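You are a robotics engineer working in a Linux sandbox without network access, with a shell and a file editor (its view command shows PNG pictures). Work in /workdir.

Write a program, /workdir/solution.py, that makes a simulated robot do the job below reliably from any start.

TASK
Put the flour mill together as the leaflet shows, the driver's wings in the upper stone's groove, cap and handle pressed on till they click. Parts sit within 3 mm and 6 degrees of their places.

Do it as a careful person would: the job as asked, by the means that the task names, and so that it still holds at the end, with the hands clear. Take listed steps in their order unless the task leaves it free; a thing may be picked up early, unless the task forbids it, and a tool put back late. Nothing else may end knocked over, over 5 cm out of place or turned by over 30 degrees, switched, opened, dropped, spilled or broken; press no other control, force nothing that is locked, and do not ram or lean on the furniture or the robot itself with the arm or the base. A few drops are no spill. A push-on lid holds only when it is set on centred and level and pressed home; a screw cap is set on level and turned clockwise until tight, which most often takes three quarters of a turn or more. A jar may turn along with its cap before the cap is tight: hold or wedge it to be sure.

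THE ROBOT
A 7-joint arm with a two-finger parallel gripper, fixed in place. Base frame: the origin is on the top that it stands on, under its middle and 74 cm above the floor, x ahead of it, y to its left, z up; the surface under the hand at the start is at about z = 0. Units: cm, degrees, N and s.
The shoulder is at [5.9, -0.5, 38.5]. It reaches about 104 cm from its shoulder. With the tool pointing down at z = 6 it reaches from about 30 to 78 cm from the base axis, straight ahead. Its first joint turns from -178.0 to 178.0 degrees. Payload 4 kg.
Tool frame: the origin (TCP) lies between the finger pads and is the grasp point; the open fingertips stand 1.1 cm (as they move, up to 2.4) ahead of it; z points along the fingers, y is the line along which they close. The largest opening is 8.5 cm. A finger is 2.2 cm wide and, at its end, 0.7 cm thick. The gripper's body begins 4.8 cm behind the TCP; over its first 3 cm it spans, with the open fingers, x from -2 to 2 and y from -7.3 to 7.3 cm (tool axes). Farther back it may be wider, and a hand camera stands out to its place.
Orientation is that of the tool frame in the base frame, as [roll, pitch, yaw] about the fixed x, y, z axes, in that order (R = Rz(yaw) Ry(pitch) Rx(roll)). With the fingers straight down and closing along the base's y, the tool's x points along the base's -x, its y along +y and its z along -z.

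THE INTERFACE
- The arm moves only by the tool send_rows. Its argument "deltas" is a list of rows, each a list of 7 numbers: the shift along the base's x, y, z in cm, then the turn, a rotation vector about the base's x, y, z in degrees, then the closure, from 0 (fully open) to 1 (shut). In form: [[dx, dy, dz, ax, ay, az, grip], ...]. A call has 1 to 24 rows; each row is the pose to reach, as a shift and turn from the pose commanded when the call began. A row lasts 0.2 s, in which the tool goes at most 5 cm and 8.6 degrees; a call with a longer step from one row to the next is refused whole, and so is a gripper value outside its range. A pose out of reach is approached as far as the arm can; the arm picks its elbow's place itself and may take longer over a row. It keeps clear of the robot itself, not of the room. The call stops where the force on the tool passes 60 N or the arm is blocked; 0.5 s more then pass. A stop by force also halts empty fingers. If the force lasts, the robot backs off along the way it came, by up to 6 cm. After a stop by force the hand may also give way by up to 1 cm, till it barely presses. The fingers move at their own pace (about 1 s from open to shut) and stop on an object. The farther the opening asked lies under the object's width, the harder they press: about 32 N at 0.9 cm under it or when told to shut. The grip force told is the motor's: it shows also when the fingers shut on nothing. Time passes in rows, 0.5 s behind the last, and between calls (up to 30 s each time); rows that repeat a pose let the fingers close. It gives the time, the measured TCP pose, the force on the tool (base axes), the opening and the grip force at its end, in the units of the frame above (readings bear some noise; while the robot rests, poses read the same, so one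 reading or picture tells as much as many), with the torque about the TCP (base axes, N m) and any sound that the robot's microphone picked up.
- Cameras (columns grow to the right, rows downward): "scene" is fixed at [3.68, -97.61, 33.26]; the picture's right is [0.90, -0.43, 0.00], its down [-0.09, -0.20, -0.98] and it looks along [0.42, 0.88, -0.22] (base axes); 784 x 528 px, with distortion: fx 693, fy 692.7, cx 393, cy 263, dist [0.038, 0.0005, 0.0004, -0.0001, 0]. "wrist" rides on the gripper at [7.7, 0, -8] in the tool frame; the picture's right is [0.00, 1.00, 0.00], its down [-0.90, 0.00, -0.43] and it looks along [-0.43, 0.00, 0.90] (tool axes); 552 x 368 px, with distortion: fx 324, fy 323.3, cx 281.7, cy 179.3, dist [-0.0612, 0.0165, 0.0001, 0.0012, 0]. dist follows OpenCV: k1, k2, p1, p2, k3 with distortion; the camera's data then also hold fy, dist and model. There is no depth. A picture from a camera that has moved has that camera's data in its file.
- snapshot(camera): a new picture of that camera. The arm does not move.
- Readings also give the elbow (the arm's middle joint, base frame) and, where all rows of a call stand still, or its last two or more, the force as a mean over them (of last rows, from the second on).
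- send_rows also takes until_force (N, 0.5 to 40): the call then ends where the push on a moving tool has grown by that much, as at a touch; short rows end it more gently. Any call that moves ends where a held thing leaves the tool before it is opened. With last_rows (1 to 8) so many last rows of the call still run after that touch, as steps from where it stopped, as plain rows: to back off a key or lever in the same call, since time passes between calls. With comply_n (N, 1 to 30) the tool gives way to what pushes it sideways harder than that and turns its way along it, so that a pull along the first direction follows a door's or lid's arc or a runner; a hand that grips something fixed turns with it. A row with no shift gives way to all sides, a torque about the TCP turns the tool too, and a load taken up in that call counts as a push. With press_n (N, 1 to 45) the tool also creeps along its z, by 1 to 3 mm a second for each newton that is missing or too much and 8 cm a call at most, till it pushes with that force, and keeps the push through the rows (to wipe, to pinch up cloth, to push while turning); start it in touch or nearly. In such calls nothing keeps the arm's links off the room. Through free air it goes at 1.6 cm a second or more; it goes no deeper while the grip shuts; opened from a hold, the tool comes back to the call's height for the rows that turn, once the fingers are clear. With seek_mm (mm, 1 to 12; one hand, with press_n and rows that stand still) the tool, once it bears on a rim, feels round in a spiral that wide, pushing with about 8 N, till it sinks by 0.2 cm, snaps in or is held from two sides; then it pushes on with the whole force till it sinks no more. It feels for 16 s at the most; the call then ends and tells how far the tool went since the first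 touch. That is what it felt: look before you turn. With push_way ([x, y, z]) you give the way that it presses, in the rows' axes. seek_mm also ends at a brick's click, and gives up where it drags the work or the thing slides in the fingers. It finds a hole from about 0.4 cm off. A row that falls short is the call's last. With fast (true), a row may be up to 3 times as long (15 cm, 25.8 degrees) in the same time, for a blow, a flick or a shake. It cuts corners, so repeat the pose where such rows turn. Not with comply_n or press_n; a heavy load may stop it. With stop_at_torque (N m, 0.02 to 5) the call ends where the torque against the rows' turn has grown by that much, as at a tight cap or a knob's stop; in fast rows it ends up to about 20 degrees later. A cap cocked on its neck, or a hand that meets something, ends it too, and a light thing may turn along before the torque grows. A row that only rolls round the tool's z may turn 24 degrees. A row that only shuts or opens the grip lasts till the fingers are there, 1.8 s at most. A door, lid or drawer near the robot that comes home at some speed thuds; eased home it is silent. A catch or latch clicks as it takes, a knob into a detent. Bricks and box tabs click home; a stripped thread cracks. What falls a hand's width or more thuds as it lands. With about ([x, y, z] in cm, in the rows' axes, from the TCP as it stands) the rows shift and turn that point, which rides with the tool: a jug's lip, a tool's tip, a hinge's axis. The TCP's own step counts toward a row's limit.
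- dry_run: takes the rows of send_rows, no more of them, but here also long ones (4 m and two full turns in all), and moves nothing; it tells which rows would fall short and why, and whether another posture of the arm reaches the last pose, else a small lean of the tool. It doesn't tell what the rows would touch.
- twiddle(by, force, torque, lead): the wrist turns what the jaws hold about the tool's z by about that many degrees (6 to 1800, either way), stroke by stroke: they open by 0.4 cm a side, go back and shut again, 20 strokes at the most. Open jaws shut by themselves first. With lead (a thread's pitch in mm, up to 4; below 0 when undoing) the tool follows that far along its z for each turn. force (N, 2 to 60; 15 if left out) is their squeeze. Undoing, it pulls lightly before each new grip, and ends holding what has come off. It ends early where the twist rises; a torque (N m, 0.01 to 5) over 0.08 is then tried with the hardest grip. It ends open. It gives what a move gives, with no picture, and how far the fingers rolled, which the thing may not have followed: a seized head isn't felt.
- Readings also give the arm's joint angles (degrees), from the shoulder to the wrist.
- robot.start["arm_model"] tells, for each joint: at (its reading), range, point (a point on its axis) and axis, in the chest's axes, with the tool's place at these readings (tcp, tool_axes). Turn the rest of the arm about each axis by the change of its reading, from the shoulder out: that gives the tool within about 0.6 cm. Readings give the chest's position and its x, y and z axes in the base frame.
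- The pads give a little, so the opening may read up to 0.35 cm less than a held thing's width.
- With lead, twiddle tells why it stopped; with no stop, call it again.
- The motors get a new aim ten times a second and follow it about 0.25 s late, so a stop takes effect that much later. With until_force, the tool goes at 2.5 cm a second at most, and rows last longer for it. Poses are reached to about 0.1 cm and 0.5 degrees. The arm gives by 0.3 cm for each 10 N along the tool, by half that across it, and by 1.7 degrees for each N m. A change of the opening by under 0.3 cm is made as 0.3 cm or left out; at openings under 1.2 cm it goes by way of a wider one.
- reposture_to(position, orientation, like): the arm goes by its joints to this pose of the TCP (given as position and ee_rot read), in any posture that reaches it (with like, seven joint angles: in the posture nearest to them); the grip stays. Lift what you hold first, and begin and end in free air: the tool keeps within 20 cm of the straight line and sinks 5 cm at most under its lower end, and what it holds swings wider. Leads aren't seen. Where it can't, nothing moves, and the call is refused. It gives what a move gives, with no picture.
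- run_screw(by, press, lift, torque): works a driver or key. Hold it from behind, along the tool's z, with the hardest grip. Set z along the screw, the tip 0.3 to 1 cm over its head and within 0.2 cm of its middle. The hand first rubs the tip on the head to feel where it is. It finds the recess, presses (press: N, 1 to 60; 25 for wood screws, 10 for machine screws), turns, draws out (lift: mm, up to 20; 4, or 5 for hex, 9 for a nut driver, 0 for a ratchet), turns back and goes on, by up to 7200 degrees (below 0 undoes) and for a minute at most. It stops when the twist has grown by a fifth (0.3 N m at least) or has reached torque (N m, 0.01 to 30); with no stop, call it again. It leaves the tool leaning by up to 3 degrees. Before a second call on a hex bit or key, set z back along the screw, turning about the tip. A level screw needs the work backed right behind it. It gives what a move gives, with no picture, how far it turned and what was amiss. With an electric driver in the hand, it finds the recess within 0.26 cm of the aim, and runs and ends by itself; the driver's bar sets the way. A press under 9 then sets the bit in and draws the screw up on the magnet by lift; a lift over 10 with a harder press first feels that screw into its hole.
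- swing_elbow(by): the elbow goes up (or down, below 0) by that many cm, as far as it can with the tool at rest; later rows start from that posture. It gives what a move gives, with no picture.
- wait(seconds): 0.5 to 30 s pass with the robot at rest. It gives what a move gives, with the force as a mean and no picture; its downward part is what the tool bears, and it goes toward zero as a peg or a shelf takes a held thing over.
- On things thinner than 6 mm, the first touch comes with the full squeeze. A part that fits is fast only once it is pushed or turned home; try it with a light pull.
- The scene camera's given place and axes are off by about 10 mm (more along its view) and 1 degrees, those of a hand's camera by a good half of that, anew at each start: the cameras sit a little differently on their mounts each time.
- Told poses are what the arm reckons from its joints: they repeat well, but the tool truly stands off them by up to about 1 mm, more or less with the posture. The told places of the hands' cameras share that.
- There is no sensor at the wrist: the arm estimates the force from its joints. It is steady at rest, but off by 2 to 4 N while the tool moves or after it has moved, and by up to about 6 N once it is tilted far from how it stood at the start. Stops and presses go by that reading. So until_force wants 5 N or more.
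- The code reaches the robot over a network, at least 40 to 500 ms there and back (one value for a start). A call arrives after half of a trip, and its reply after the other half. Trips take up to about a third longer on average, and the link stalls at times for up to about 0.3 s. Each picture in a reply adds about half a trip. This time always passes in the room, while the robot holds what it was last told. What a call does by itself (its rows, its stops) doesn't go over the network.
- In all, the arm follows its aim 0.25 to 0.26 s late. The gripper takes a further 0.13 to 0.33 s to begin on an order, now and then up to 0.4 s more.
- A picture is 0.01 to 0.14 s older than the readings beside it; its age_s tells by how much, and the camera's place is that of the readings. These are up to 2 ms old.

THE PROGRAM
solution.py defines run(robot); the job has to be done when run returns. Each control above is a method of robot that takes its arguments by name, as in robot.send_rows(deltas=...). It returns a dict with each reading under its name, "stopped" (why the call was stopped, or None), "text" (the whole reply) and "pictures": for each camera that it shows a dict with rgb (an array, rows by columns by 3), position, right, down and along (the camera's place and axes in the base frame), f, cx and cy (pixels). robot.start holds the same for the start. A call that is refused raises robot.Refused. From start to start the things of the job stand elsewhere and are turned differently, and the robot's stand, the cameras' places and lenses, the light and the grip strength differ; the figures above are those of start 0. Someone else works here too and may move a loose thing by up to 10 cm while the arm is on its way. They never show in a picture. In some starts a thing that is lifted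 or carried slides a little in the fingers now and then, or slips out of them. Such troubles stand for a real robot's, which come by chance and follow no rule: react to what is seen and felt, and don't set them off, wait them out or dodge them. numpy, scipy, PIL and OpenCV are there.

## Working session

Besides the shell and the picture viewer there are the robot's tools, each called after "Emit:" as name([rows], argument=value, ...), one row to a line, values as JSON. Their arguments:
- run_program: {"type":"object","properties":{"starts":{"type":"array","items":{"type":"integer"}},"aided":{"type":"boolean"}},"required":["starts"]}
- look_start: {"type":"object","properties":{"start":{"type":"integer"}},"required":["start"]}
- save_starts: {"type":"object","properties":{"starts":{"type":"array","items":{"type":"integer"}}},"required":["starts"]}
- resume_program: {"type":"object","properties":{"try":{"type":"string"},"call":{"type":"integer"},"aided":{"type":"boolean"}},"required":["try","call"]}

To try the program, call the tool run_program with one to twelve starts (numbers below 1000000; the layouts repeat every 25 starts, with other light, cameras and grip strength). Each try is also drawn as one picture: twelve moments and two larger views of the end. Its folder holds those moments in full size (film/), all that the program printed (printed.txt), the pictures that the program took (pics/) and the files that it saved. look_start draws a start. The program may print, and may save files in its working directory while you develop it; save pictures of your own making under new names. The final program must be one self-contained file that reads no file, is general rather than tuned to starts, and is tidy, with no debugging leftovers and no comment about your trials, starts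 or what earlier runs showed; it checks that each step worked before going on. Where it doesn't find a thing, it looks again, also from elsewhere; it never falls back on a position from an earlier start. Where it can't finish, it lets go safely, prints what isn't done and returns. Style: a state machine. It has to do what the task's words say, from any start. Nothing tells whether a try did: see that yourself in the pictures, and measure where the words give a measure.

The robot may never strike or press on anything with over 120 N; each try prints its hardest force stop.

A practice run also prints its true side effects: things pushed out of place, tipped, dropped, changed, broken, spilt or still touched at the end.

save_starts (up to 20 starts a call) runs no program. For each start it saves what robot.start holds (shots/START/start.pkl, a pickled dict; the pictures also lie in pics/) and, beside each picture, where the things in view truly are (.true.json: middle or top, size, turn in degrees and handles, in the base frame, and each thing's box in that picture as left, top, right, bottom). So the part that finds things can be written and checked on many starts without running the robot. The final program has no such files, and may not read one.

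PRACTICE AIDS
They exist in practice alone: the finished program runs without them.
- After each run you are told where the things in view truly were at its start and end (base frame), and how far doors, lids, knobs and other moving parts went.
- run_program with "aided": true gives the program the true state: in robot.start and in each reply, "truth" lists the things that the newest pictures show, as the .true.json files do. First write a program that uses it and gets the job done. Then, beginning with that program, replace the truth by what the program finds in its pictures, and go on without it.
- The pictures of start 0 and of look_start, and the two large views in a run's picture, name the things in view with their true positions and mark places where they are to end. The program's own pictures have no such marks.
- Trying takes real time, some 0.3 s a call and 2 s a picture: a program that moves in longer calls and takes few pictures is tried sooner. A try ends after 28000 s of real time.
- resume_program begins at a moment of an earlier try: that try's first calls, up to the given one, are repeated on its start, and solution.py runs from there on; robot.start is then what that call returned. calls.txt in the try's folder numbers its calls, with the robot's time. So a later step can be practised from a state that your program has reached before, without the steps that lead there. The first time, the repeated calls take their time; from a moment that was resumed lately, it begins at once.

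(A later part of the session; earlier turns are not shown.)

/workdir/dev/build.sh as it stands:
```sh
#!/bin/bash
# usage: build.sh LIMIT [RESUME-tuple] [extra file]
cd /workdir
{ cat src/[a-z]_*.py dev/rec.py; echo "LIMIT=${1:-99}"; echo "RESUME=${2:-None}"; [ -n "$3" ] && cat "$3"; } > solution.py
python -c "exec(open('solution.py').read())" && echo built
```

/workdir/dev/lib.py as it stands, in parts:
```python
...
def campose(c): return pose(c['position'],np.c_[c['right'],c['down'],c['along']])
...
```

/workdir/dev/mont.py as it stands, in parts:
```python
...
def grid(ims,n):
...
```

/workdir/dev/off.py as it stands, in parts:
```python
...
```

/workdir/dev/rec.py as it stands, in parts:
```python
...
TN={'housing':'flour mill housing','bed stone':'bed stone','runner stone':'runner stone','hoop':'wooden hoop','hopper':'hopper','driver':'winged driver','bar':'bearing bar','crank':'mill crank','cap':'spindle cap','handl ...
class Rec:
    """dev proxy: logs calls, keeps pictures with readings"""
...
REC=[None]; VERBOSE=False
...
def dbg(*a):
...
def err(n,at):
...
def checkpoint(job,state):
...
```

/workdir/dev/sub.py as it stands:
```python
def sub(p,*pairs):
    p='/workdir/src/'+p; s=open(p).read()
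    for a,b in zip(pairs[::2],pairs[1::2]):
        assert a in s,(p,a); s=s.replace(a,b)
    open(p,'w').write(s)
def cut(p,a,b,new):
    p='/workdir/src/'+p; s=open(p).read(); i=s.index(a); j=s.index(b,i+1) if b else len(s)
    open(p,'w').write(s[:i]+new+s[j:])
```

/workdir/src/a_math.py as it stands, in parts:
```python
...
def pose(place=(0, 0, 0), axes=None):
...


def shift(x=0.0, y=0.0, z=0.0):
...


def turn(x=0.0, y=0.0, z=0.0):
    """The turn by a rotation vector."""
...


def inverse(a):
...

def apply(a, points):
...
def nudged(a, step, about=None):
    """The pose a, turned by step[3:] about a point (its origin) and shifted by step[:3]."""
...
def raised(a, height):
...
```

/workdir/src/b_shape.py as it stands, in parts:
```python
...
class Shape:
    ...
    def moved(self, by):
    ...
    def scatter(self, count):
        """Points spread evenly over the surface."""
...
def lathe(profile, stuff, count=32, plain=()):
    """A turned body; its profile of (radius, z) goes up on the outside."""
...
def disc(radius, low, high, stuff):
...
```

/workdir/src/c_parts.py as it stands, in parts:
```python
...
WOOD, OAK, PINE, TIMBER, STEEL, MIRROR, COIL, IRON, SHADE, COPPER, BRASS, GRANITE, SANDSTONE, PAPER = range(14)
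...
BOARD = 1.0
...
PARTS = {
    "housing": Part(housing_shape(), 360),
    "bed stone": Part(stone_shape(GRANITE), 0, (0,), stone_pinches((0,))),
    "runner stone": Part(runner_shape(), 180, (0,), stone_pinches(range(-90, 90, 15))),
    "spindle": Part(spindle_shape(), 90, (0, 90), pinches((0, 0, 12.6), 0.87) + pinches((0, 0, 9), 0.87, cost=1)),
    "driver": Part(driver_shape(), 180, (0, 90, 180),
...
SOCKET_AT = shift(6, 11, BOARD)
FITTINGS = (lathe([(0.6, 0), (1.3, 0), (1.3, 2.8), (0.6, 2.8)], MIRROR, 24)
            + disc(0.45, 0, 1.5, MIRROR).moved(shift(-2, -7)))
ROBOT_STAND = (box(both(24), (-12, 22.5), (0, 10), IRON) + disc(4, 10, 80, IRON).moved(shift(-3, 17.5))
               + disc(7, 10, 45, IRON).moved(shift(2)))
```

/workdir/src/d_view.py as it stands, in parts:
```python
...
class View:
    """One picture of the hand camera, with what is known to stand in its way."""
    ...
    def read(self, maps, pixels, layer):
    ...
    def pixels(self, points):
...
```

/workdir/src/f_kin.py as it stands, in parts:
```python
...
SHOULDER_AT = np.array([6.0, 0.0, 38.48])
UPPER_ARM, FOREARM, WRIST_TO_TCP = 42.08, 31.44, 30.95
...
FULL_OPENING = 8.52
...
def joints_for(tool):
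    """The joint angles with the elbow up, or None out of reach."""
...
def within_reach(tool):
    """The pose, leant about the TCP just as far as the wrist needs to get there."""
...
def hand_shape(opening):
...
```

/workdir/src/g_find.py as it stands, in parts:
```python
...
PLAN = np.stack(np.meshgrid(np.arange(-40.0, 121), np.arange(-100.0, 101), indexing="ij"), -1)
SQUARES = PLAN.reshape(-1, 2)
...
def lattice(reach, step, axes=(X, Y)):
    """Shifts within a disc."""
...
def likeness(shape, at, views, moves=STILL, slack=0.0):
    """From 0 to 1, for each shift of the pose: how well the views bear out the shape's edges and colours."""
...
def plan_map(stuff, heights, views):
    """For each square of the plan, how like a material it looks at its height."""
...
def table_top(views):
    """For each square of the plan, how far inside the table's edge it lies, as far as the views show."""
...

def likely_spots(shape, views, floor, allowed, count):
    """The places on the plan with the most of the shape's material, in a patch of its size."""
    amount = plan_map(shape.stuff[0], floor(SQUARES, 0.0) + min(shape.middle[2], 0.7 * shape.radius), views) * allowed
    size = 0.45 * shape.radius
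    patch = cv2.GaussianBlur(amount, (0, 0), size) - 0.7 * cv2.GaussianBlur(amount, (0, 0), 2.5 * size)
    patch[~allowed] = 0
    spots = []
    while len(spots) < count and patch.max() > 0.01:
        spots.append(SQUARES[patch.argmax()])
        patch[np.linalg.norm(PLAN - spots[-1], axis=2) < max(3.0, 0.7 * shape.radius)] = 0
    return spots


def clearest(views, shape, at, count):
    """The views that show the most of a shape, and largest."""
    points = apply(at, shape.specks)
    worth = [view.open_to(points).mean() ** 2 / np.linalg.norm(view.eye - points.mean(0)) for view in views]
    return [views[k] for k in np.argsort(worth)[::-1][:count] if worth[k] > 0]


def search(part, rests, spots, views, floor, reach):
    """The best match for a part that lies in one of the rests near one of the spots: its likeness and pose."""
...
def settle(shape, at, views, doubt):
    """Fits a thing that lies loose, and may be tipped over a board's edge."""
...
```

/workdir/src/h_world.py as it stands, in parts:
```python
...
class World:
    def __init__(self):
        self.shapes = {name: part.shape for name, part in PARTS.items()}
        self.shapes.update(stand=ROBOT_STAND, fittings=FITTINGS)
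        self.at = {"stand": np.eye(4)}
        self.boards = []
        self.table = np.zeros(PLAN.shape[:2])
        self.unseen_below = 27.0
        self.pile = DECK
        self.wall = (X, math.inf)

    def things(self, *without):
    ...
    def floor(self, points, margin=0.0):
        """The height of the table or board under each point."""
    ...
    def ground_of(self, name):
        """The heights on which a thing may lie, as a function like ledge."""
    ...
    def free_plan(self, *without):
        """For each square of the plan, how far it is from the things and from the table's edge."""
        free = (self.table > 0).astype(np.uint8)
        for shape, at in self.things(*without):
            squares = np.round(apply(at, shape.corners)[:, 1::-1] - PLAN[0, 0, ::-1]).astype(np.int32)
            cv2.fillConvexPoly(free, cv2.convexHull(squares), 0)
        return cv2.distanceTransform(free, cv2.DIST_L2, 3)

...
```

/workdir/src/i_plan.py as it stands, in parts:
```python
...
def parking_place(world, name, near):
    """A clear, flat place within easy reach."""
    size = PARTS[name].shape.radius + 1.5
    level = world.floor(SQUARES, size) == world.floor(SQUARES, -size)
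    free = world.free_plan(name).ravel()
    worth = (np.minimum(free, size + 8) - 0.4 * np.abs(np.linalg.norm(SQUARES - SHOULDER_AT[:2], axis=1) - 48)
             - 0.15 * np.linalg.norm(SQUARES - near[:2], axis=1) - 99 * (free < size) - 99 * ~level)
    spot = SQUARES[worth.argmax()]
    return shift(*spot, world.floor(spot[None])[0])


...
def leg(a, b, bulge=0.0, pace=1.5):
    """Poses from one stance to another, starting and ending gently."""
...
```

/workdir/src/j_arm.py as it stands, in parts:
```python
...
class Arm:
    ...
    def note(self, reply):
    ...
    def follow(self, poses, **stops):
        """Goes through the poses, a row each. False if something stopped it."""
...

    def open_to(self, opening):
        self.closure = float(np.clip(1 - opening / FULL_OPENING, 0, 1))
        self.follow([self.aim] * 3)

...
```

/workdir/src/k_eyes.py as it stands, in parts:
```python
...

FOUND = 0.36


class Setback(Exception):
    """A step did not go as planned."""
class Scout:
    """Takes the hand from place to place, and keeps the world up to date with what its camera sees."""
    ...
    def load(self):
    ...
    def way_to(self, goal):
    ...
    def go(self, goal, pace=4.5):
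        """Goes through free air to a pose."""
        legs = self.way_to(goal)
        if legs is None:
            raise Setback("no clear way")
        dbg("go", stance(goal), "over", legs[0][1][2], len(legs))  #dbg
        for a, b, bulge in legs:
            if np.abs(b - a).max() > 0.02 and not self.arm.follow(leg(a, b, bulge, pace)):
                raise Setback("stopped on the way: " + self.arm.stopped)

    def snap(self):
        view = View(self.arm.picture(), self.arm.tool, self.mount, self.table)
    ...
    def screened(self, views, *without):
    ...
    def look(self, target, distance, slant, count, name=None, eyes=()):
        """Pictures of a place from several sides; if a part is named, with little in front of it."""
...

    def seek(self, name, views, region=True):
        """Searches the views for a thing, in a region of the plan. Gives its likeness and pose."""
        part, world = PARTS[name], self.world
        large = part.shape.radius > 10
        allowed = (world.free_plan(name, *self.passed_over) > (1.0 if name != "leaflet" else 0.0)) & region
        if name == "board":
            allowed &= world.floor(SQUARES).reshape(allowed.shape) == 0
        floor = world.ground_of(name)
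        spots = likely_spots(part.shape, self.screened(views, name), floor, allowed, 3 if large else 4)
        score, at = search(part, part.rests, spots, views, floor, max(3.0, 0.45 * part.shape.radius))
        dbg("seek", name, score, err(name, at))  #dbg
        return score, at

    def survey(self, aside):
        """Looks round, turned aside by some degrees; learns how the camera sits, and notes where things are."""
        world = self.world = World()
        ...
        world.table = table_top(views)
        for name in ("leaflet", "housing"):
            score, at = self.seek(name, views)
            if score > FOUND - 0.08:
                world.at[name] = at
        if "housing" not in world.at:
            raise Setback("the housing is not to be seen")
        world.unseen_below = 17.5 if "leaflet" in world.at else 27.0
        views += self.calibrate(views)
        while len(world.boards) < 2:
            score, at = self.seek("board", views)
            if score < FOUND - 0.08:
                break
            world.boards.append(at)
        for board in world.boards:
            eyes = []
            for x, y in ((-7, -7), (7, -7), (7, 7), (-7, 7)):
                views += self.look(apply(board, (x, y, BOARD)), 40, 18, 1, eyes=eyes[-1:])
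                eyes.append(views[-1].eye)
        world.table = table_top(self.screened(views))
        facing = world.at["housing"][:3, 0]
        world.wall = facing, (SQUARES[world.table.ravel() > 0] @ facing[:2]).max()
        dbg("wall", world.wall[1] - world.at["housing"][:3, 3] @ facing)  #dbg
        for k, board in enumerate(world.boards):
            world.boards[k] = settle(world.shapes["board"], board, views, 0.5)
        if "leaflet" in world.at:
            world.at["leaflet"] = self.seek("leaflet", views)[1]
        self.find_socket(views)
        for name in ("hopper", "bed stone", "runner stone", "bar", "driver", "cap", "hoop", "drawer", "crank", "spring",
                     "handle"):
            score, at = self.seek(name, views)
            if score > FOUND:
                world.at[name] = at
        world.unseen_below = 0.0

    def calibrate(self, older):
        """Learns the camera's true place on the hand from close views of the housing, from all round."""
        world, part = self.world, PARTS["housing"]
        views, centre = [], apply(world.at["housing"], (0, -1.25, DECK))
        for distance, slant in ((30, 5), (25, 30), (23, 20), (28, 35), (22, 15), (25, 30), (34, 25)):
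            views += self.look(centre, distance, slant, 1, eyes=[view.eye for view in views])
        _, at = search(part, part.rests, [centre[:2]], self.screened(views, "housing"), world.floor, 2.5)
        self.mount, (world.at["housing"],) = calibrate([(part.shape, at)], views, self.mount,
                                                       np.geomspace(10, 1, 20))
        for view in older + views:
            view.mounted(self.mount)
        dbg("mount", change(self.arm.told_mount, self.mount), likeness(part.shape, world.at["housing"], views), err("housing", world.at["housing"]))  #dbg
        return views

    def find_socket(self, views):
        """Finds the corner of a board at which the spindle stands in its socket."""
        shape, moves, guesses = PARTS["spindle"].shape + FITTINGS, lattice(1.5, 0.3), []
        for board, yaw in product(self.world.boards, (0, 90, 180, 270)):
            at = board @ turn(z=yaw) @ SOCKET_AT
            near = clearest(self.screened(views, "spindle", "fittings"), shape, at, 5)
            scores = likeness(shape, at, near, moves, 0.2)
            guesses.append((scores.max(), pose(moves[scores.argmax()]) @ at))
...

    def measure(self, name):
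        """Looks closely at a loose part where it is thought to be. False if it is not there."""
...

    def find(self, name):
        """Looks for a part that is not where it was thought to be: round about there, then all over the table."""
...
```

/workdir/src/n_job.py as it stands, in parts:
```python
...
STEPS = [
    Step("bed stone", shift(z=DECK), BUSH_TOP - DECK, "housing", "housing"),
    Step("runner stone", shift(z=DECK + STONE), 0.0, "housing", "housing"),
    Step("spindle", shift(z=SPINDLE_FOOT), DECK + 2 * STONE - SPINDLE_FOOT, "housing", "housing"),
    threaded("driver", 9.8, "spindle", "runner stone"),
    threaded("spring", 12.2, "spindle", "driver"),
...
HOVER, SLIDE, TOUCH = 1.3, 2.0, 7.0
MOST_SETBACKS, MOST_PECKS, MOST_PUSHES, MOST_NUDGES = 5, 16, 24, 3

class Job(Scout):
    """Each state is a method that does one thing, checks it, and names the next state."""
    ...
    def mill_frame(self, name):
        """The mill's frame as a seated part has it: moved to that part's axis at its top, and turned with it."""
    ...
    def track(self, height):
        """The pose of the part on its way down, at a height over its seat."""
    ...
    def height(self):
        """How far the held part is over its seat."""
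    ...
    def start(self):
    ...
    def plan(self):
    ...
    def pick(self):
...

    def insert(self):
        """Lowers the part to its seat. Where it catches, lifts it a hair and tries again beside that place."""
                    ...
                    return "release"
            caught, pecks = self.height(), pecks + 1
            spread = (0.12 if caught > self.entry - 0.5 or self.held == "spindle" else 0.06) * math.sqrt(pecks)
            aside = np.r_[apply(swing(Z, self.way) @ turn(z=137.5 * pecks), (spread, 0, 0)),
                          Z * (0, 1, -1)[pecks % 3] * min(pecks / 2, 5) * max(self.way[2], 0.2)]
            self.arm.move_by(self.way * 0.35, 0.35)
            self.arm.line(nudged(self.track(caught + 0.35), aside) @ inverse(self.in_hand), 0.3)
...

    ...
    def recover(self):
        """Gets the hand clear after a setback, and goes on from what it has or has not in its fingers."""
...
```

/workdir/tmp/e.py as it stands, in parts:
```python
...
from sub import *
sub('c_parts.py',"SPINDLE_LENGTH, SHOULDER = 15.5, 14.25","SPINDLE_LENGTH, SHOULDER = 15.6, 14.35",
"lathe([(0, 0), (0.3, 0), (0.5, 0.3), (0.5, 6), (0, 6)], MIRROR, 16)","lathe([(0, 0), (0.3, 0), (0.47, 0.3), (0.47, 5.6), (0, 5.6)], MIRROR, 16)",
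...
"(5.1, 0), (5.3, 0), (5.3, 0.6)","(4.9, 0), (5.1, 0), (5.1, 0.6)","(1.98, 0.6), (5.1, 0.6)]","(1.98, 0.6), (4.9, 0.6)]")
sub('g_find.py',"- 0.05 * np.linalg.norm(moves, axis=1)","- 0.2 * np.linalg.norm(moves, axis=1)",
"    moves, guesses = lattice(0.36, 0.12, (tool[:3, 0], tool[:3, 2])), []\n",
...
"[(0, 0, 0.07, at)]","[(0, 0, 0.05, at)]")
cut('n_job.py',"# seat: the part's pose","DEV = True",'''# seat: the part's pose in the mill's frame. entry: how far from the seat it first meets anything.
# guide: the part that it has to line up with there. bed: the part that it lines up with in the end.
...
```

```bash
cd /workdir && cat >> dev/off.py <<'EOF'
def survey_of(run):
    fs=sorted(glob.glob(f'runs/{run}/ck*')); st,d,w,a,T=pickle.load(open(fs[1],'rb')); n1=int(fs[1][-8:-4]); vs=[]
    for f in sorted(glob.glob(f'runs/{run}/s0*.pkl')):
        if int(f[-8:-4])>n1: break
        D=pickle.load(open(f,'rb')); c=D['pictures']['wrist']; v=View(c,campose(c)@inverse(a['told_mount']),d['mount'],d['table']); v.hand=(hand_shape(D['grip_width']),v.tool); v.screens=[v.hand]; vs.append(v)
    W=World(); W.__dict__.update(w); S=Scout.__new__(Scout); S.world=W; S.held=None; S.passed_over=(); S.mount=d['mount']; S.table=d['table']
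    class F: truth=T; log=sys.stdout; n=0
    REC[0]=F; return S,vs,T
EOF
cat > dev/t22.py <<'EOF'
exec(open('/workdir/dev/off.py').read())
def spots2(shape, rest, views, floor, allowed, count, amount):
    size = math.ceil(shape.radius + 3)
    distance = np.hypot(*np.mgrid[-size:size + 1, -size:size + 1])
    radii = np.linalg.norm(apply(rest, shape.scatter(200))[:, :2], axis=1)
    body = np.exp(-0.5 * ((distance[..., None] - radii) / 0.7) ** 2).sum(-1) / np.maximum(distance, 1)
    around = distance <= size
    patch = cv2.filter2D(amount, -1, body / body.sum() - 0.8 * around / around.sum())
    patch[~allowed] = 0
    spots = []
    while len(spots) < count and patch.max() > 0.01:
        spots.append((SQUARES[patch.argmax()],patch.max()))
        patch[np.linalg.norm(PLAN - spots[-1][0], axis=2) < max(3.0, 0.7 * shape.radius)] = 0
    return spots
ORDER=("hopper", "bed stone", "runner stone", "bar", "driver", "cap", "drawer", "hoop", "crank", "spring","handle")
for s in sys.argv[1:]:
    S,vs,T=survey_of(f'028_start{s}'); W=S.world; found=dict(W.at)
    for n in ORDER: W.at.pop(n,None)
    W.at.pop('fittings',None)
    out=[]
    for name in ORDER:
        part=PARTS[name]; sh=part.shape; allowed=W.free_plan(name)>1.0; floor=W.ground_of(name); S.screened(vs,name); c=np.array(T[TN[name]]['centre'])[:2]
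        amount = plan_map(sh.stuff[0], floor(SQUARES, 0.0) + min(sh.middle[2], 0.7 * sh.radius), vs) * allowed
        old=likely_spots(sh,vs,floor,allowed,8); new=spots2(sh,part.rests[0],vs,floor,allowed,8,amount)
        def rank(sp):
            d=[np.linalg.norm(x-c) for x in sp]; k=[i for i,x in enumerate(d) if x<3.2]
            return f'{k[0]}({d[k[0]]:.1f})' if k else '-'
        out.append(f'{name[:6]} {rank(old)}/{rank([x for x,_ in new])}')
        if name in found and np.linalg.norm(apply(found[name],sh.middle)[:2]-c)<1: W.at[name]=found[name]
    print(s,' '.join(out))
EOF
(python dev/t22.py 0 1 2 3 4 5 & python dev/t22.py 6 8 9 10 11 12; wait)
```

```text
0 hopper 0(0.8)/0(0.3) bed st 0(0.3)/0(0.3) runner 0(0.5)/0(0.5) bar 0(1.2)/0(1.2) driver 0(0.6)/0(0.6) cap 0(0.4)/0(0.4) drawer 3(0.4)/0(0.4) hoop -/0(0.5) crank 0(1.2)/0(0.2) spring 0(0.7)/0(0.7) handle 0(0.4)/0(0.4)
1 hopper 0(1.8)/0(0.8) bed st 0(1.6)/0(0.7) runner 0(1.2)/0(0.7) bar 0(0.5)/0(0.5) driver 0(0.8)/0(0.8) cap 0(0.3)/0(0.3) drawer 4(1.0)/0(1.0) hoop 3(2.6)/0(0.6) crank -/- spring 0(0.1)/0(0.1) handle 0(0.2)/0(0.2)
2 hopper 0(0.8)/0(0.3) bed st 0(1.7)/0(0.4) runner 0(0.7)/0(0.7) bar 0(0.2)/0(0.2) driver 0(0.6)/0(0.6) cap 0(0.5)/0(0.5) drawer 4(1.3)/0(0.3) hoop 1(2.8)/0(0.6) crank 0(0.6)/0(0.6) spring 0(0.1)/0(0.1) handle 0(1.1)/0(0.3)
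3 hopper 0(1.4)/0(0.7) bed st 0(1.5)/0(0.5) runner 0(1.0)/0(0.5) bar 0(0.5)/0(0.5) driver 0(0.2)/0(0.2) cap 0(0.5)/0(0.5) drawer 1(0.3)/0(1.3) hoop 3(3.1)/0(0.6) crank 0(2.0)/0(0.7) spring 0(0.2)/0(0.2) handle 0(0.6)/0(0.6)
4 hopper 0(0.8)/0(0.8) bed st 0(0.9)/0(0.9) runner 0(0.7)/0(0.7) bar 0(0.8)/0(0.2) driver 0(0.3)/0(0.3) cap 0(0.3)/0(0.3) drawer 0(1.3)/0(0.6) hoop -/0(0.3) crank 0(2.1)/0(2.1) spring 0(0.5)/0(0.5) handle 2(0.7)/0(0.6)
5 hopper 0(0.7)/0(0.6) bed st 0(1.6)/0(0.1) runner 0(1.1)/0(0.7) bar 0(0.9)/0(0.9) driver 0(0.2)/0(0.2) cap 0(0.6)/0(0.6) drawer 1(0.6)/0(0.6) hoop -/0(0.4) crank 0(0.6)/0(0.6) spring 0(0.8)/0(0.8) handle 0(0.8)/0(0.5)
6 hopper 0(1.4)/0(0.5) bed st 0(0.6)/0(0.6) runner 0(1.6)/0(0.6) bar 0(0.5)/0(0.5) driver 0(0.2)/0(0.2) cap 0(0.4)/0(0.4) drawer 0(1.1)/0(1.1) hoop -/0(0.3) crank 0(0.3)/0(0.3) spring 0(0.4)/0(0.4) handle 1(0.9)/0(0.9)
8 hopper 0(0.9)/0(0.2) bed st 0(1.4)/0(0.7) runner 0(1.7)/0(0.7) bar 0(0.7)/0(0.7) driver 0(0.6)/0(0.6) cap 0(0.5)/0(0.5) drawer 0(0.9)/0(0.9) hoop -/0(0.2) crank 0(1.3)/0(1.3) spring 0(0.2)/0(0.2) handle -/5(0.3)
9 hopper 0(1.5)/0(0.6) bed st 0(1.2)/0(1.2) runner 0(0.6)/0(0.6) bar 0(0.3)/0(0.3) driver 0(0.3)/0(0.3) cap 0(0.4)/0(0.4) drawer 0(0.4)/0(0.7) hoop -/0(0.5) crank 0(0.8)/0(0.8) spring 0(0.1)/0(0.1) handle 7(0.4)/2(0.4)
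10 hopper 0(1.1)/0(0.3) bed st 0(1.1)/0(0.3) runner 0(1.1)/0(0.1) bar 0(0.2)/0(0.2) driver 1(0.3)/1(0.3) cap 0(0.4)/0(0.4) drawer 1(1.1)/0(0.1) hoop -/0(0.2) crank 5(1.2)/4(0.2) spring 0(0.5)/2(0.5) handle 0(1.0)/0(0.2)
11 hopper 0(1.4)/0(0.5) bed st 0(1.4)/0(0.6) runner 0(0.8)/0(0.8) bar 0(1.3)/1(0.4) driver 0(0.5)/0(0.5) cap 0(0.8)/0(0.4) drawer 5(0.5)/0(0.5) hoop 0(2.8)/0(0.1) crank 1(1.2)/1(0.8) spring 0(0.1)/0(0.1) handle 0(0.9)/0(0.9)
12 hopper 0(1.5)/0(0.6) bed st 0(0.8)/0(0.9) runner 0(1.3)/0(0.4) bar 0(0.6)/0(0.6) driver 0(0.5)/0(0.5) cap 0(0.3)/0(0.3) drawer 1(0.6)/0(0.6) hoop -/0(0.6) crank 1(1.6)/0(0.1) spring 0(0.5)/0(0.5) handle 0(0.3)/0(0.3)
```

```bash
cd /workdir && cat > dev/t23.py <<'EOF'
exec(open('/workdir/dev/t22.py').read().split("for s in sys.argv")[0])
ims=[]
for s,name in ((1,'crank'),(10,'crank'),(8,'handle')):
    S,vs,T=survey_of(f'028_start{s}'); W=S.world; W.at.pop(name,None)
    part=PARTS[name]; sh=part.shape; allowed=W.free_plan(name)>1.0; floor=W.ground_of(name); S.screened(vs,name); c=np.array(T[TN[name]]['centre'])
    amount = plan_map(sh.stuff[0], floor(SQUARES, 0.0) + min(sh.middle[2], 0.7 * sh.radius), vs)
    im=np.dstack([allowed*60,amount*255,amount*255]).astype(np.uint8); im=cv2.resize(im,None,fx=2,fy=2,interpolation=cv2.INTER_NEAREST)
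    for x,v in spots2(sh,part.rests[0],vs,floor,allowed,6,amount*allowed): cv2.circle(im,(int(x[1]+100)*2,int(x[0]+40)*2),6,(0,0,255),1)
    cv2.circle(im,(int(c[1]+100)*2,int(c[0]+40)*2),9,(0,255,0),1); ims.append(cv2.resize(im,(400,322)))
    for v in clearest(vs,sh,pose(c),2):
        p=v.pixels(c); ims.append(cv2.resize(cv2.getRectSubPix(v.rgb[:,:,::-1].copy(),(150,120),tuple(map(float,p))),(400,322),interpolation=cv2.INTER_CUBIC).clip(0,255).astype(np.uint8))
cv2.imwrite('tmp/m.png',grid(ims,3))
EOF
python dev/t23.py
```

```text
(no output)
```

View /workdir/tmp/m.png

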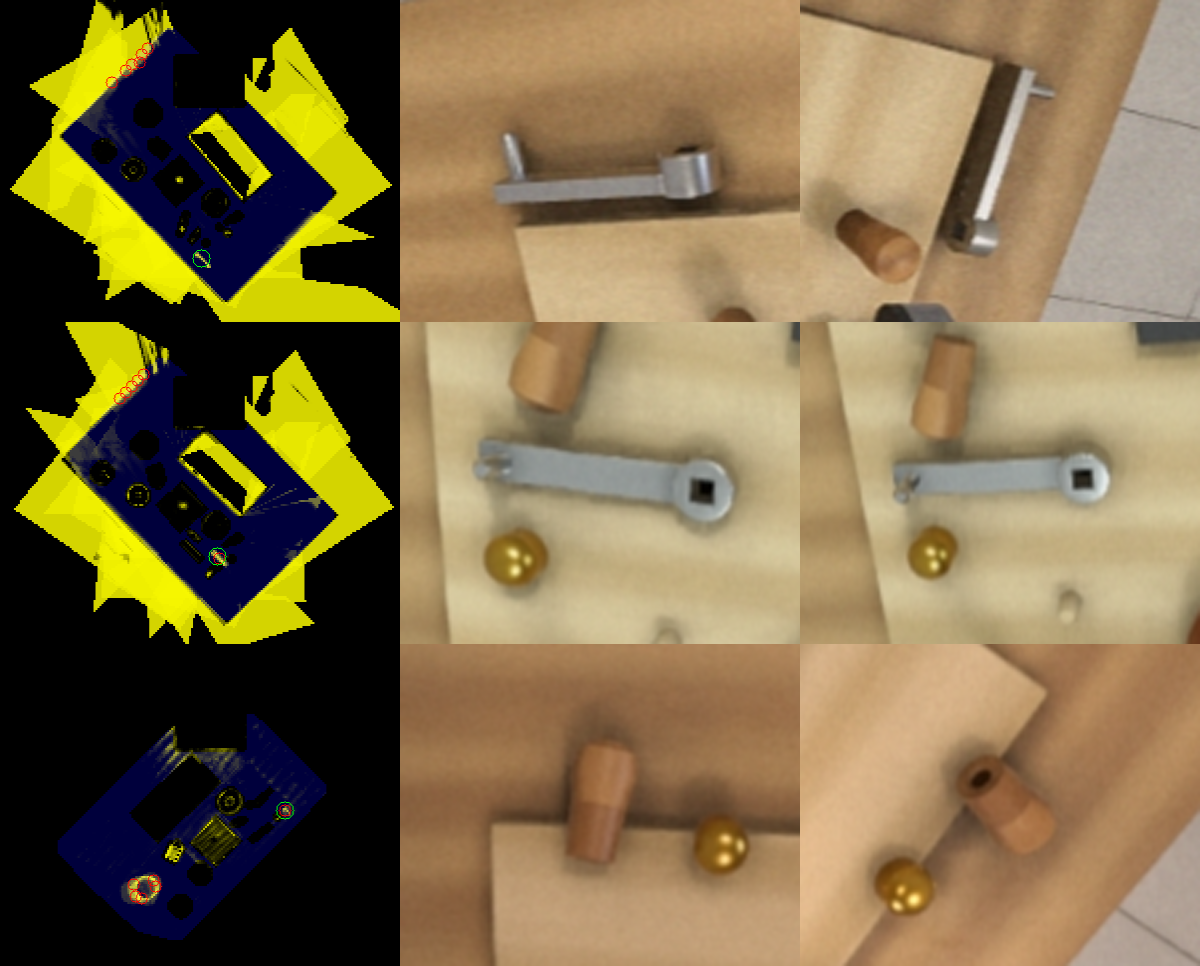

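```bash
cd /workdir && cat > dev/e1.py <<'EOF'
exec(open('dev/sub.py').read())
cut('g_find.py','def likely_spots','def clearest','''def likely_spots(part, amount, allowed, count):
    """The places on the plan round which the amount of a part's material lies as it would round the part."""
    shape = part.shape
    size = math.ceil(shape.radius + 3)
    distance = np.hypot(*np.mgrid[-size:size + 1, -size:size + 1])
    radii = np.linalg.norm(apply(part.rests[0], shape.scatter(200))[:, :2], axis=1)
    body = np.exp(-(distance[..., None] - radii) ** 2).sum(-1) / np.maximum(distance, 1)
    around = distance <= size
    patch = cv2.filter2D(amount, -1, body / body.sum() - around / around.sum()) * allowed
    spots = []
    while len(spots) < count and patch.max() > 0.01:
        spots.append(SQUARES[patch.argmax()])
        patch[np.linalg.norm(PLAN - spots[-1], axis=2) < max(3.0, 0.7 * shape.radius)] = 0
    return spots


''')
sub('h_world.py','''        """For each square of the plan, how far it is from the things and from the table's edge."""
        free = (self.table > 0).astype(np.uint8)
''','''        """For each square of the plan, how far it is from the things."""
        free = np.ones(PLAN.shape[:2], np.uint8)
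''','self.shapes.update(stand=ROBOT_STAND, fittings=FITTINGS)','self.shapes.update(stand=ROBOT_STAND, socket=SOCKET, peg=PEG)')
sub('i_plan.py','free = world.free_plan(name).ravel()','free = np.minimum(world.free_plan(name), world.table).ravel()')
sub('c_parts.py','''FITTINGS = (lathe([(0.6, 0), (1.3, 0), (1.3, 2.8), (0.6, 2.8)], MIRROR, 24)
            + disc(0.45, 0, 1.5, MIRROR).moved(shift(-2, -7)))
''','''SOCKET = lathe([(0.6, 0), (1.3, 0), (1.3, 2.8), (0.6, 2.8)], MIRROR, 24)
PEG = disc(0.45, 0, 1.5, MIRROR).moved(shift(-2, -7))
''')
cut('k_eyes.py','    def seek(','    def survey','''    def seek(self, name, views, region=True):
        """Searches the views for a thing, in a region of the plan. Gives its likeness and pose."""
        part, world = PARTS[name], self.world
        shape, floor = part.shape, world.ground_of(name)
        free = world.free_plan(name, "peg", *self.passed_over) > 1.0
        if name == "board":
            free &= world.floor(SQUARES).reshape(free.shape) == 0
        amount = plan_map(shape.stuff[0], floor(SQUARES, 0.0) + min(shape.middle[2], 0.7 * shape.radius),
                          self.screened(views, name))
        spots = likely_spots(part, amount * free, free & (world.table > 2) & region, 3 if shape.radius > 10 else 4)
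        score, at = search(part, part.rests, spots, views, floor, max(3.0, 0.45 * shape.radius))
        dbg("seek", name, score, err(name, at))  #dbg
        return score, at

''')
EOF
python dev/e1.py && cat > dev/t24.py <<'EOF'
exec(open('/workdir/dev/off.py').read())
for s in sys.argv[1:]:
    S,vs,T=survey_of(f'028_start{s}'); W=S.world; found=dict(W.at); W.at={'stand':np.eye(4)}; boards=W.boards; W.boards=[]; out=[]; REC[0].log=open('/dev/null','w')
    def rep(name,score,at): 
        e=err(name,at); out.append(f"{name[:4]} {score:.2f}"+(' '+e.split('ERR')[-1] if '***' in e or at is None else ''))
    for name in ('leaflet','housing'):
        sc,at=S.seek(name,vs[:6]); rep(name,sc,at); W.at[name]=found[name]
    for k in range(2):
        sc,at=S.seek('board',vs[:13]); rep('board',sc,at); W.boards.append(at)
    old=W.boards; W.boards=[]
    for k in range(2):
        sc,at=S.seek('board',vs); rep('board',sc,at); W.boards.append(at)
    print(s,' | '.join(out))
EOF
(python dev/t24.py 0 1 2 3 4 5 & python dev/t24.py 6 8 9 10 11 12; wait)
```

```text
6 leaf 0.75 | hous 0.65 | boar 0.47 | boar 0.40 | boar 0.54 | boar 0.38
8 leaf 0.73 | hous 0.58 | boar 0.38  [-0.86 -0.82  0.  ] y0.1 t0 *** | boar 0.34 | boar 0.49 | boar 0.42
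9 leaf 0.69 | hous 0.58 | boar 0.48 | boar 0.47 | boar 0.55 | boar 0.48
10 leaf 0.65  [-0.05  0.29 -0.6 ] y-0.0 t0 *** | hous 0.52 | boar 0.47 | boar 0.39 | boar 0.54 | boar 0.43
11 leaf 0.74 | hous 0.59 | boar 0.43 | boar 0.41 | boar 0.46 | boar 0.40
12 leaf 0.72 | hous 0.65 | boar 0.43 | boar 0.40 | boar 0.49 | boar 0.44
0 leaf 0.73 | hous 0.60 | boar 0.50 | boar 0.49 | boar 0.58 | boar 0.49
1 leaf 0.74 | hous 0.64 | boar 0.47 | boar 0.44 | boar 0.52 | boar 0.47
2 leaf 0.73 | hous 0.62 | boar 0.50 | boar 0.42 | boar 0.56 | boar 0.42
3 leaf 0.73 | hous 0.61 | boar 0.50 | boar 0.39 | boar 0.53 | boar 0.43
4 leaf 0.71 | hous 0.60 | boar 0.57 | boar 0.45 | boar 0.62 | boar 0.45
5 leaf 0.74 | hous 0.67 | boar 0.49 | boar 0.42 | boar 0.53 | boar 0.41
```

```bash
cd /workdir && cat > dev/e2.py <<'EOF'
exec(open('dev/sub.py').read())
cut('k_eyes.py','        views += self.calibrate(views)','    def calibrate','''        views += self.calibrate(views)
        self.find_boards(views)
        for board in world.boards:
            eyes = []
            for x, y in ((-7, -7), (7, -7), (7, 7), (-7, 7)):
                views += self.look(apply(board, (x, y, BOARD)), 40, 18, 1, eyes=eyes[-1:])
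                eyes.append(views[-1].eye)
        world.table = table_top(self.screened(views))
        facing = world.at["housing"][:3, 0]
        world.wall = facing, (SQUARES[world.table.ravel() > 0] @ facing[:2]).max()
        dbg("wall", world.wall[1] - world.at["housing"][:3, 3] @ facing)  #dbg
        if "leaflet" in world.at:
            world.at["leaflet"] = self.seek("leaflet", views)[1]
        self.find_boards(views)
        self.find_socket(views)
        for name in 2 * PLAINEST_FIRST:
            if name not in world.at:
                score, at = self.seek(name, views)
                if score > FOUND:
                    world.at[name] = at
        world.unseen_below = 0.0

''')
sub('k_eyes.py','''FOUND = 0.36
''','''FOUND = 0.36
PLAINEST_FIRST = ("hopper", "bed stone", "runner stone", "bar", "driver", "cap", "drawer", "hoop", "crank", "spring",
                  "handle")
''')
cut('k_eyes.py','    def find_socket','    def measure','''    def find_boards(self, views):
        self.world.boards = []
        for _ in range(2):
            score, at = self.seek("board", views)
            if score > FOUND - 0.08:
                self.world.boards.append(settle(PARTS["board"].shape, at, views, 0.5))

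    def find_socket(self, views):
        """Finds the corner of a board at which the spindle stands in its socket."""
        shape, moves, guesses = PARTS["spindle"].shape + SOCKET + PEG, lattice(2.4, 0.3), []
        for board, yaw in product(self.world.boards, (0, 90, 180, 270)):
            at = board @ turn(z=yaw) @ SOCKET_AT
            near = clearest(self.screened(views), shape, at, 5)
            scores = likeness(shape, at, near, moves, 0.2)
            guesses.append((scores.max(), pose(moves[scores.argmax()]) @ at))
        score, at = max(guesses, key=lambda guess: guess[0], default=(0, None))
        dbg("socket", np.array([g[0] for g in guesses]), err("spindle", at))  #dbg
        if score > 0.25:
            self.world.at.update(socket=at, peg=at, spindle=at)

''')
sub('k_eyes.py','''                raise Setback("stopped on the way: " + self.arm.stopped)
''','''                raise Setback("stopped on the way: " + self.arm.stopped)
        self.arm.lift_elbow()
''')
sub('j_arm.py','''    def open_to(self''','''    def lift_elbow(self):
        """The elbow drifts aside as the arm moves about; this brings it back on top."""
        joints = joints_for(self.aim)
        sunk = 0.0 if joints is None else SHOULDER_AT[2] + UPPER_ARM * math.cos(math.radians(joints[1])) - self.elbow[2]
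        if sunk > 1.5:
            with suppress(self.robot.Refused):
                self.note(self.robot.swing_elbow(by=float(sunk)))

    def open_to(self''')
sub('n_job.py','''            caught, pecks = self.height(), pecks + 1
''','''            caught, pecks = self.height(), pecks + 1
            if self.held == "driver" and caught < 1.1 and pecks % 2:
                self.rub()
                continue
''','''    def insert(self):''','''    def rub(self):
        """Slides and turns the caught part to and fro under a light push, so that it can drop in."""
        at, phases = self.track(self.height() - 0.08), np.linspace(0, 2 * math.pi, 72)
        across = self.mill_frame(self.step.bed)[:3, 1]
        self.arm.follow([nudged(at, np.r_[across * 0.22 * math.sin(phase), Z * 2.5 * math.sin(6 * phase)])
                         @ inverse(self.in_hand) for phase in phases], until_force=15)

    def insert(self):''','MOST_SETBACKS, MOST_PECKS, MOST_PUSHES, MOST_NUDGES = 5, 16, 24, 3','MOST_SETBACKS, MOST_PECKS, MOST_PUSHES, MOST_NUDGES = 6, 20, 24, 3')
EOF
python dev/e2.py; grep -n fittings src/*.py dev/rec.py; head -5 runs/028_start0/printed.txt; ls runs/028_start0 | grep -v '^s0\|^o0\|^ck'; python - <<'EOF'
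import pickle
for s in range(13):
    d=pickle.load(open(f'/workdir/shots/{s}/start.pkl','rb')); print(s,d['position'],d['pictures']['scene']['position'])
EOF
```

```text
The mill is put together.
calls.txt
film
film.png
log.txt
pics
printed.txt
solution.py
0 [45.59, 14.47, 29.94] [  3.68 -97.61  33.26]
1 [29.88, -29.64, 33.71] [  40.52 -111.16   35.74]
2 [50.48, -19.94, 28.52] [ 10.84 -91.89  54.43]
3 [54.19, 4.38, 34.65] [143.41 -21.19  48.63]
4 [39.75, 39.48, 29.54] [155.3   11.91  35.32]
5 [42.3, 10.24, 34.53] [148.95  14.97  40.09]
6 [50.41, -8.68, 31.68] [147.48   5.28  50.14]
7 [50.74, -19.37, 32.91] [154.21   7.22  52.62]
8 [54.15, -14.93, 30.12] [155.71 -20.12  35.37]
9 [27.38, 35.66, 34.99] [131.9  -39.38  41.51]
10 [45.99, 2.12, 36.61] [  39.77 -108.63   33.38]
11 [49.54, -22.46, 31.96] [  13.46 -135.49   47.64]
12 [53.87, 7.32, 32.45] [145.24 -35.49  39.47]
```

```bash
cd /workdir && python - <<'EOF'
exec(open('dev/sub.py').read())
sub('n_job.py','''                self.rub()
                continue
''','''                aside = np.zeros(6)
                self.rub()
                continue
''','self.height() - 0.08','self.height() - 0.15','across * 0.22','across * 0.18')
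EOF
cat > dev/x_drop.py <<'EOF'

import random
STARTS={0:[45.59,14.47],1:[29.88,-29.64],2:[50.48,-19.94],3:[54.19,4.38],4:[39.75,39.48],5:[42.3,10.24],6:[50.41,-8.68],7:[50.74,-19.37],8:[54.15,-14.93],9:[27.38,35.66],10:[45.99,2.12],11:[49.54,-22.46],12:[53.87,7.32]}
def which(robot): return min(STARTS,key=lambda s:np.linalg.norm(np.array(STARTS[s])-robot.start['position'][:2]))
def let_fall(job,share):
    legs=job.way_to(within_reach(raised(job.track(job.entry+HOVER),SLIDE)@inverse(job.in_hand)))
    if legs is None: raise Setback('no clear way (lab)')
    poses=[p for a,b,bulge in legs if np.abs(b-a).max()>0.02 for p in leg(a,b,bulge,3.0)]; k=int(len(poses)*share); arm=job.arm
    if not arm.follow(poses[:k]): return
    arm.closure=float(np.clip(1-(job.grip.width+1.5)/FULL_OPENING,0,1)); arm.follow(poses[k:k+4]); dbg('LAB fall',job.held,(arm.tool@job.in_hand)[:3,3]); arm.open_to(0)
def lab(job,seed):
    rng=random.Random(seed); job.start(); job.passed_over=('housing',); steps=STEPS[2:]+STEPS[:2]
    for step in steps[seed%3:]+steps[:seed%3]:
        job.step=step; job.shunned=[]; name=step.name
        for k in range(3):
            dbg('==','locate',name); checkpoint(job,'locate')
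            try:
                how='measure' if name in job.world.at and job.measure(name) else 'find' if job.find(name) else None
                t=REC[0].truth.get(TN[name],{}); dbg('LAB',name,k,how,err(name,job.world.at.get(name)),'TRUE',t.get('centre'),t.get('tilt'))
                if not how: break
                dbg('==','plan',name); checkpoint(job,'plan'); job.plan()
                if k==2: break
                job.pick(); let_fall(job,rng.uniform(0.05,0.6))
                job.recover()
            except (Setback,job.arm.robot.Refused) as e:
                dbg('LAB !!',name,k,e); job.recover()
def run(robot):
    robot=REC[0]=Rec(robot); s=which(robot); job=Job(robot)
    if s in LAB: lab(job,s+SEED)
    else: job.run()
EOF
cp dev/x_drop.py tmp/x.py; echo "LAB={0,2,5,6,7,8,10}; SEED=0" >> tmp/x.py; dev/build.sh 99 None tmp/x.py
```

```text
built
```

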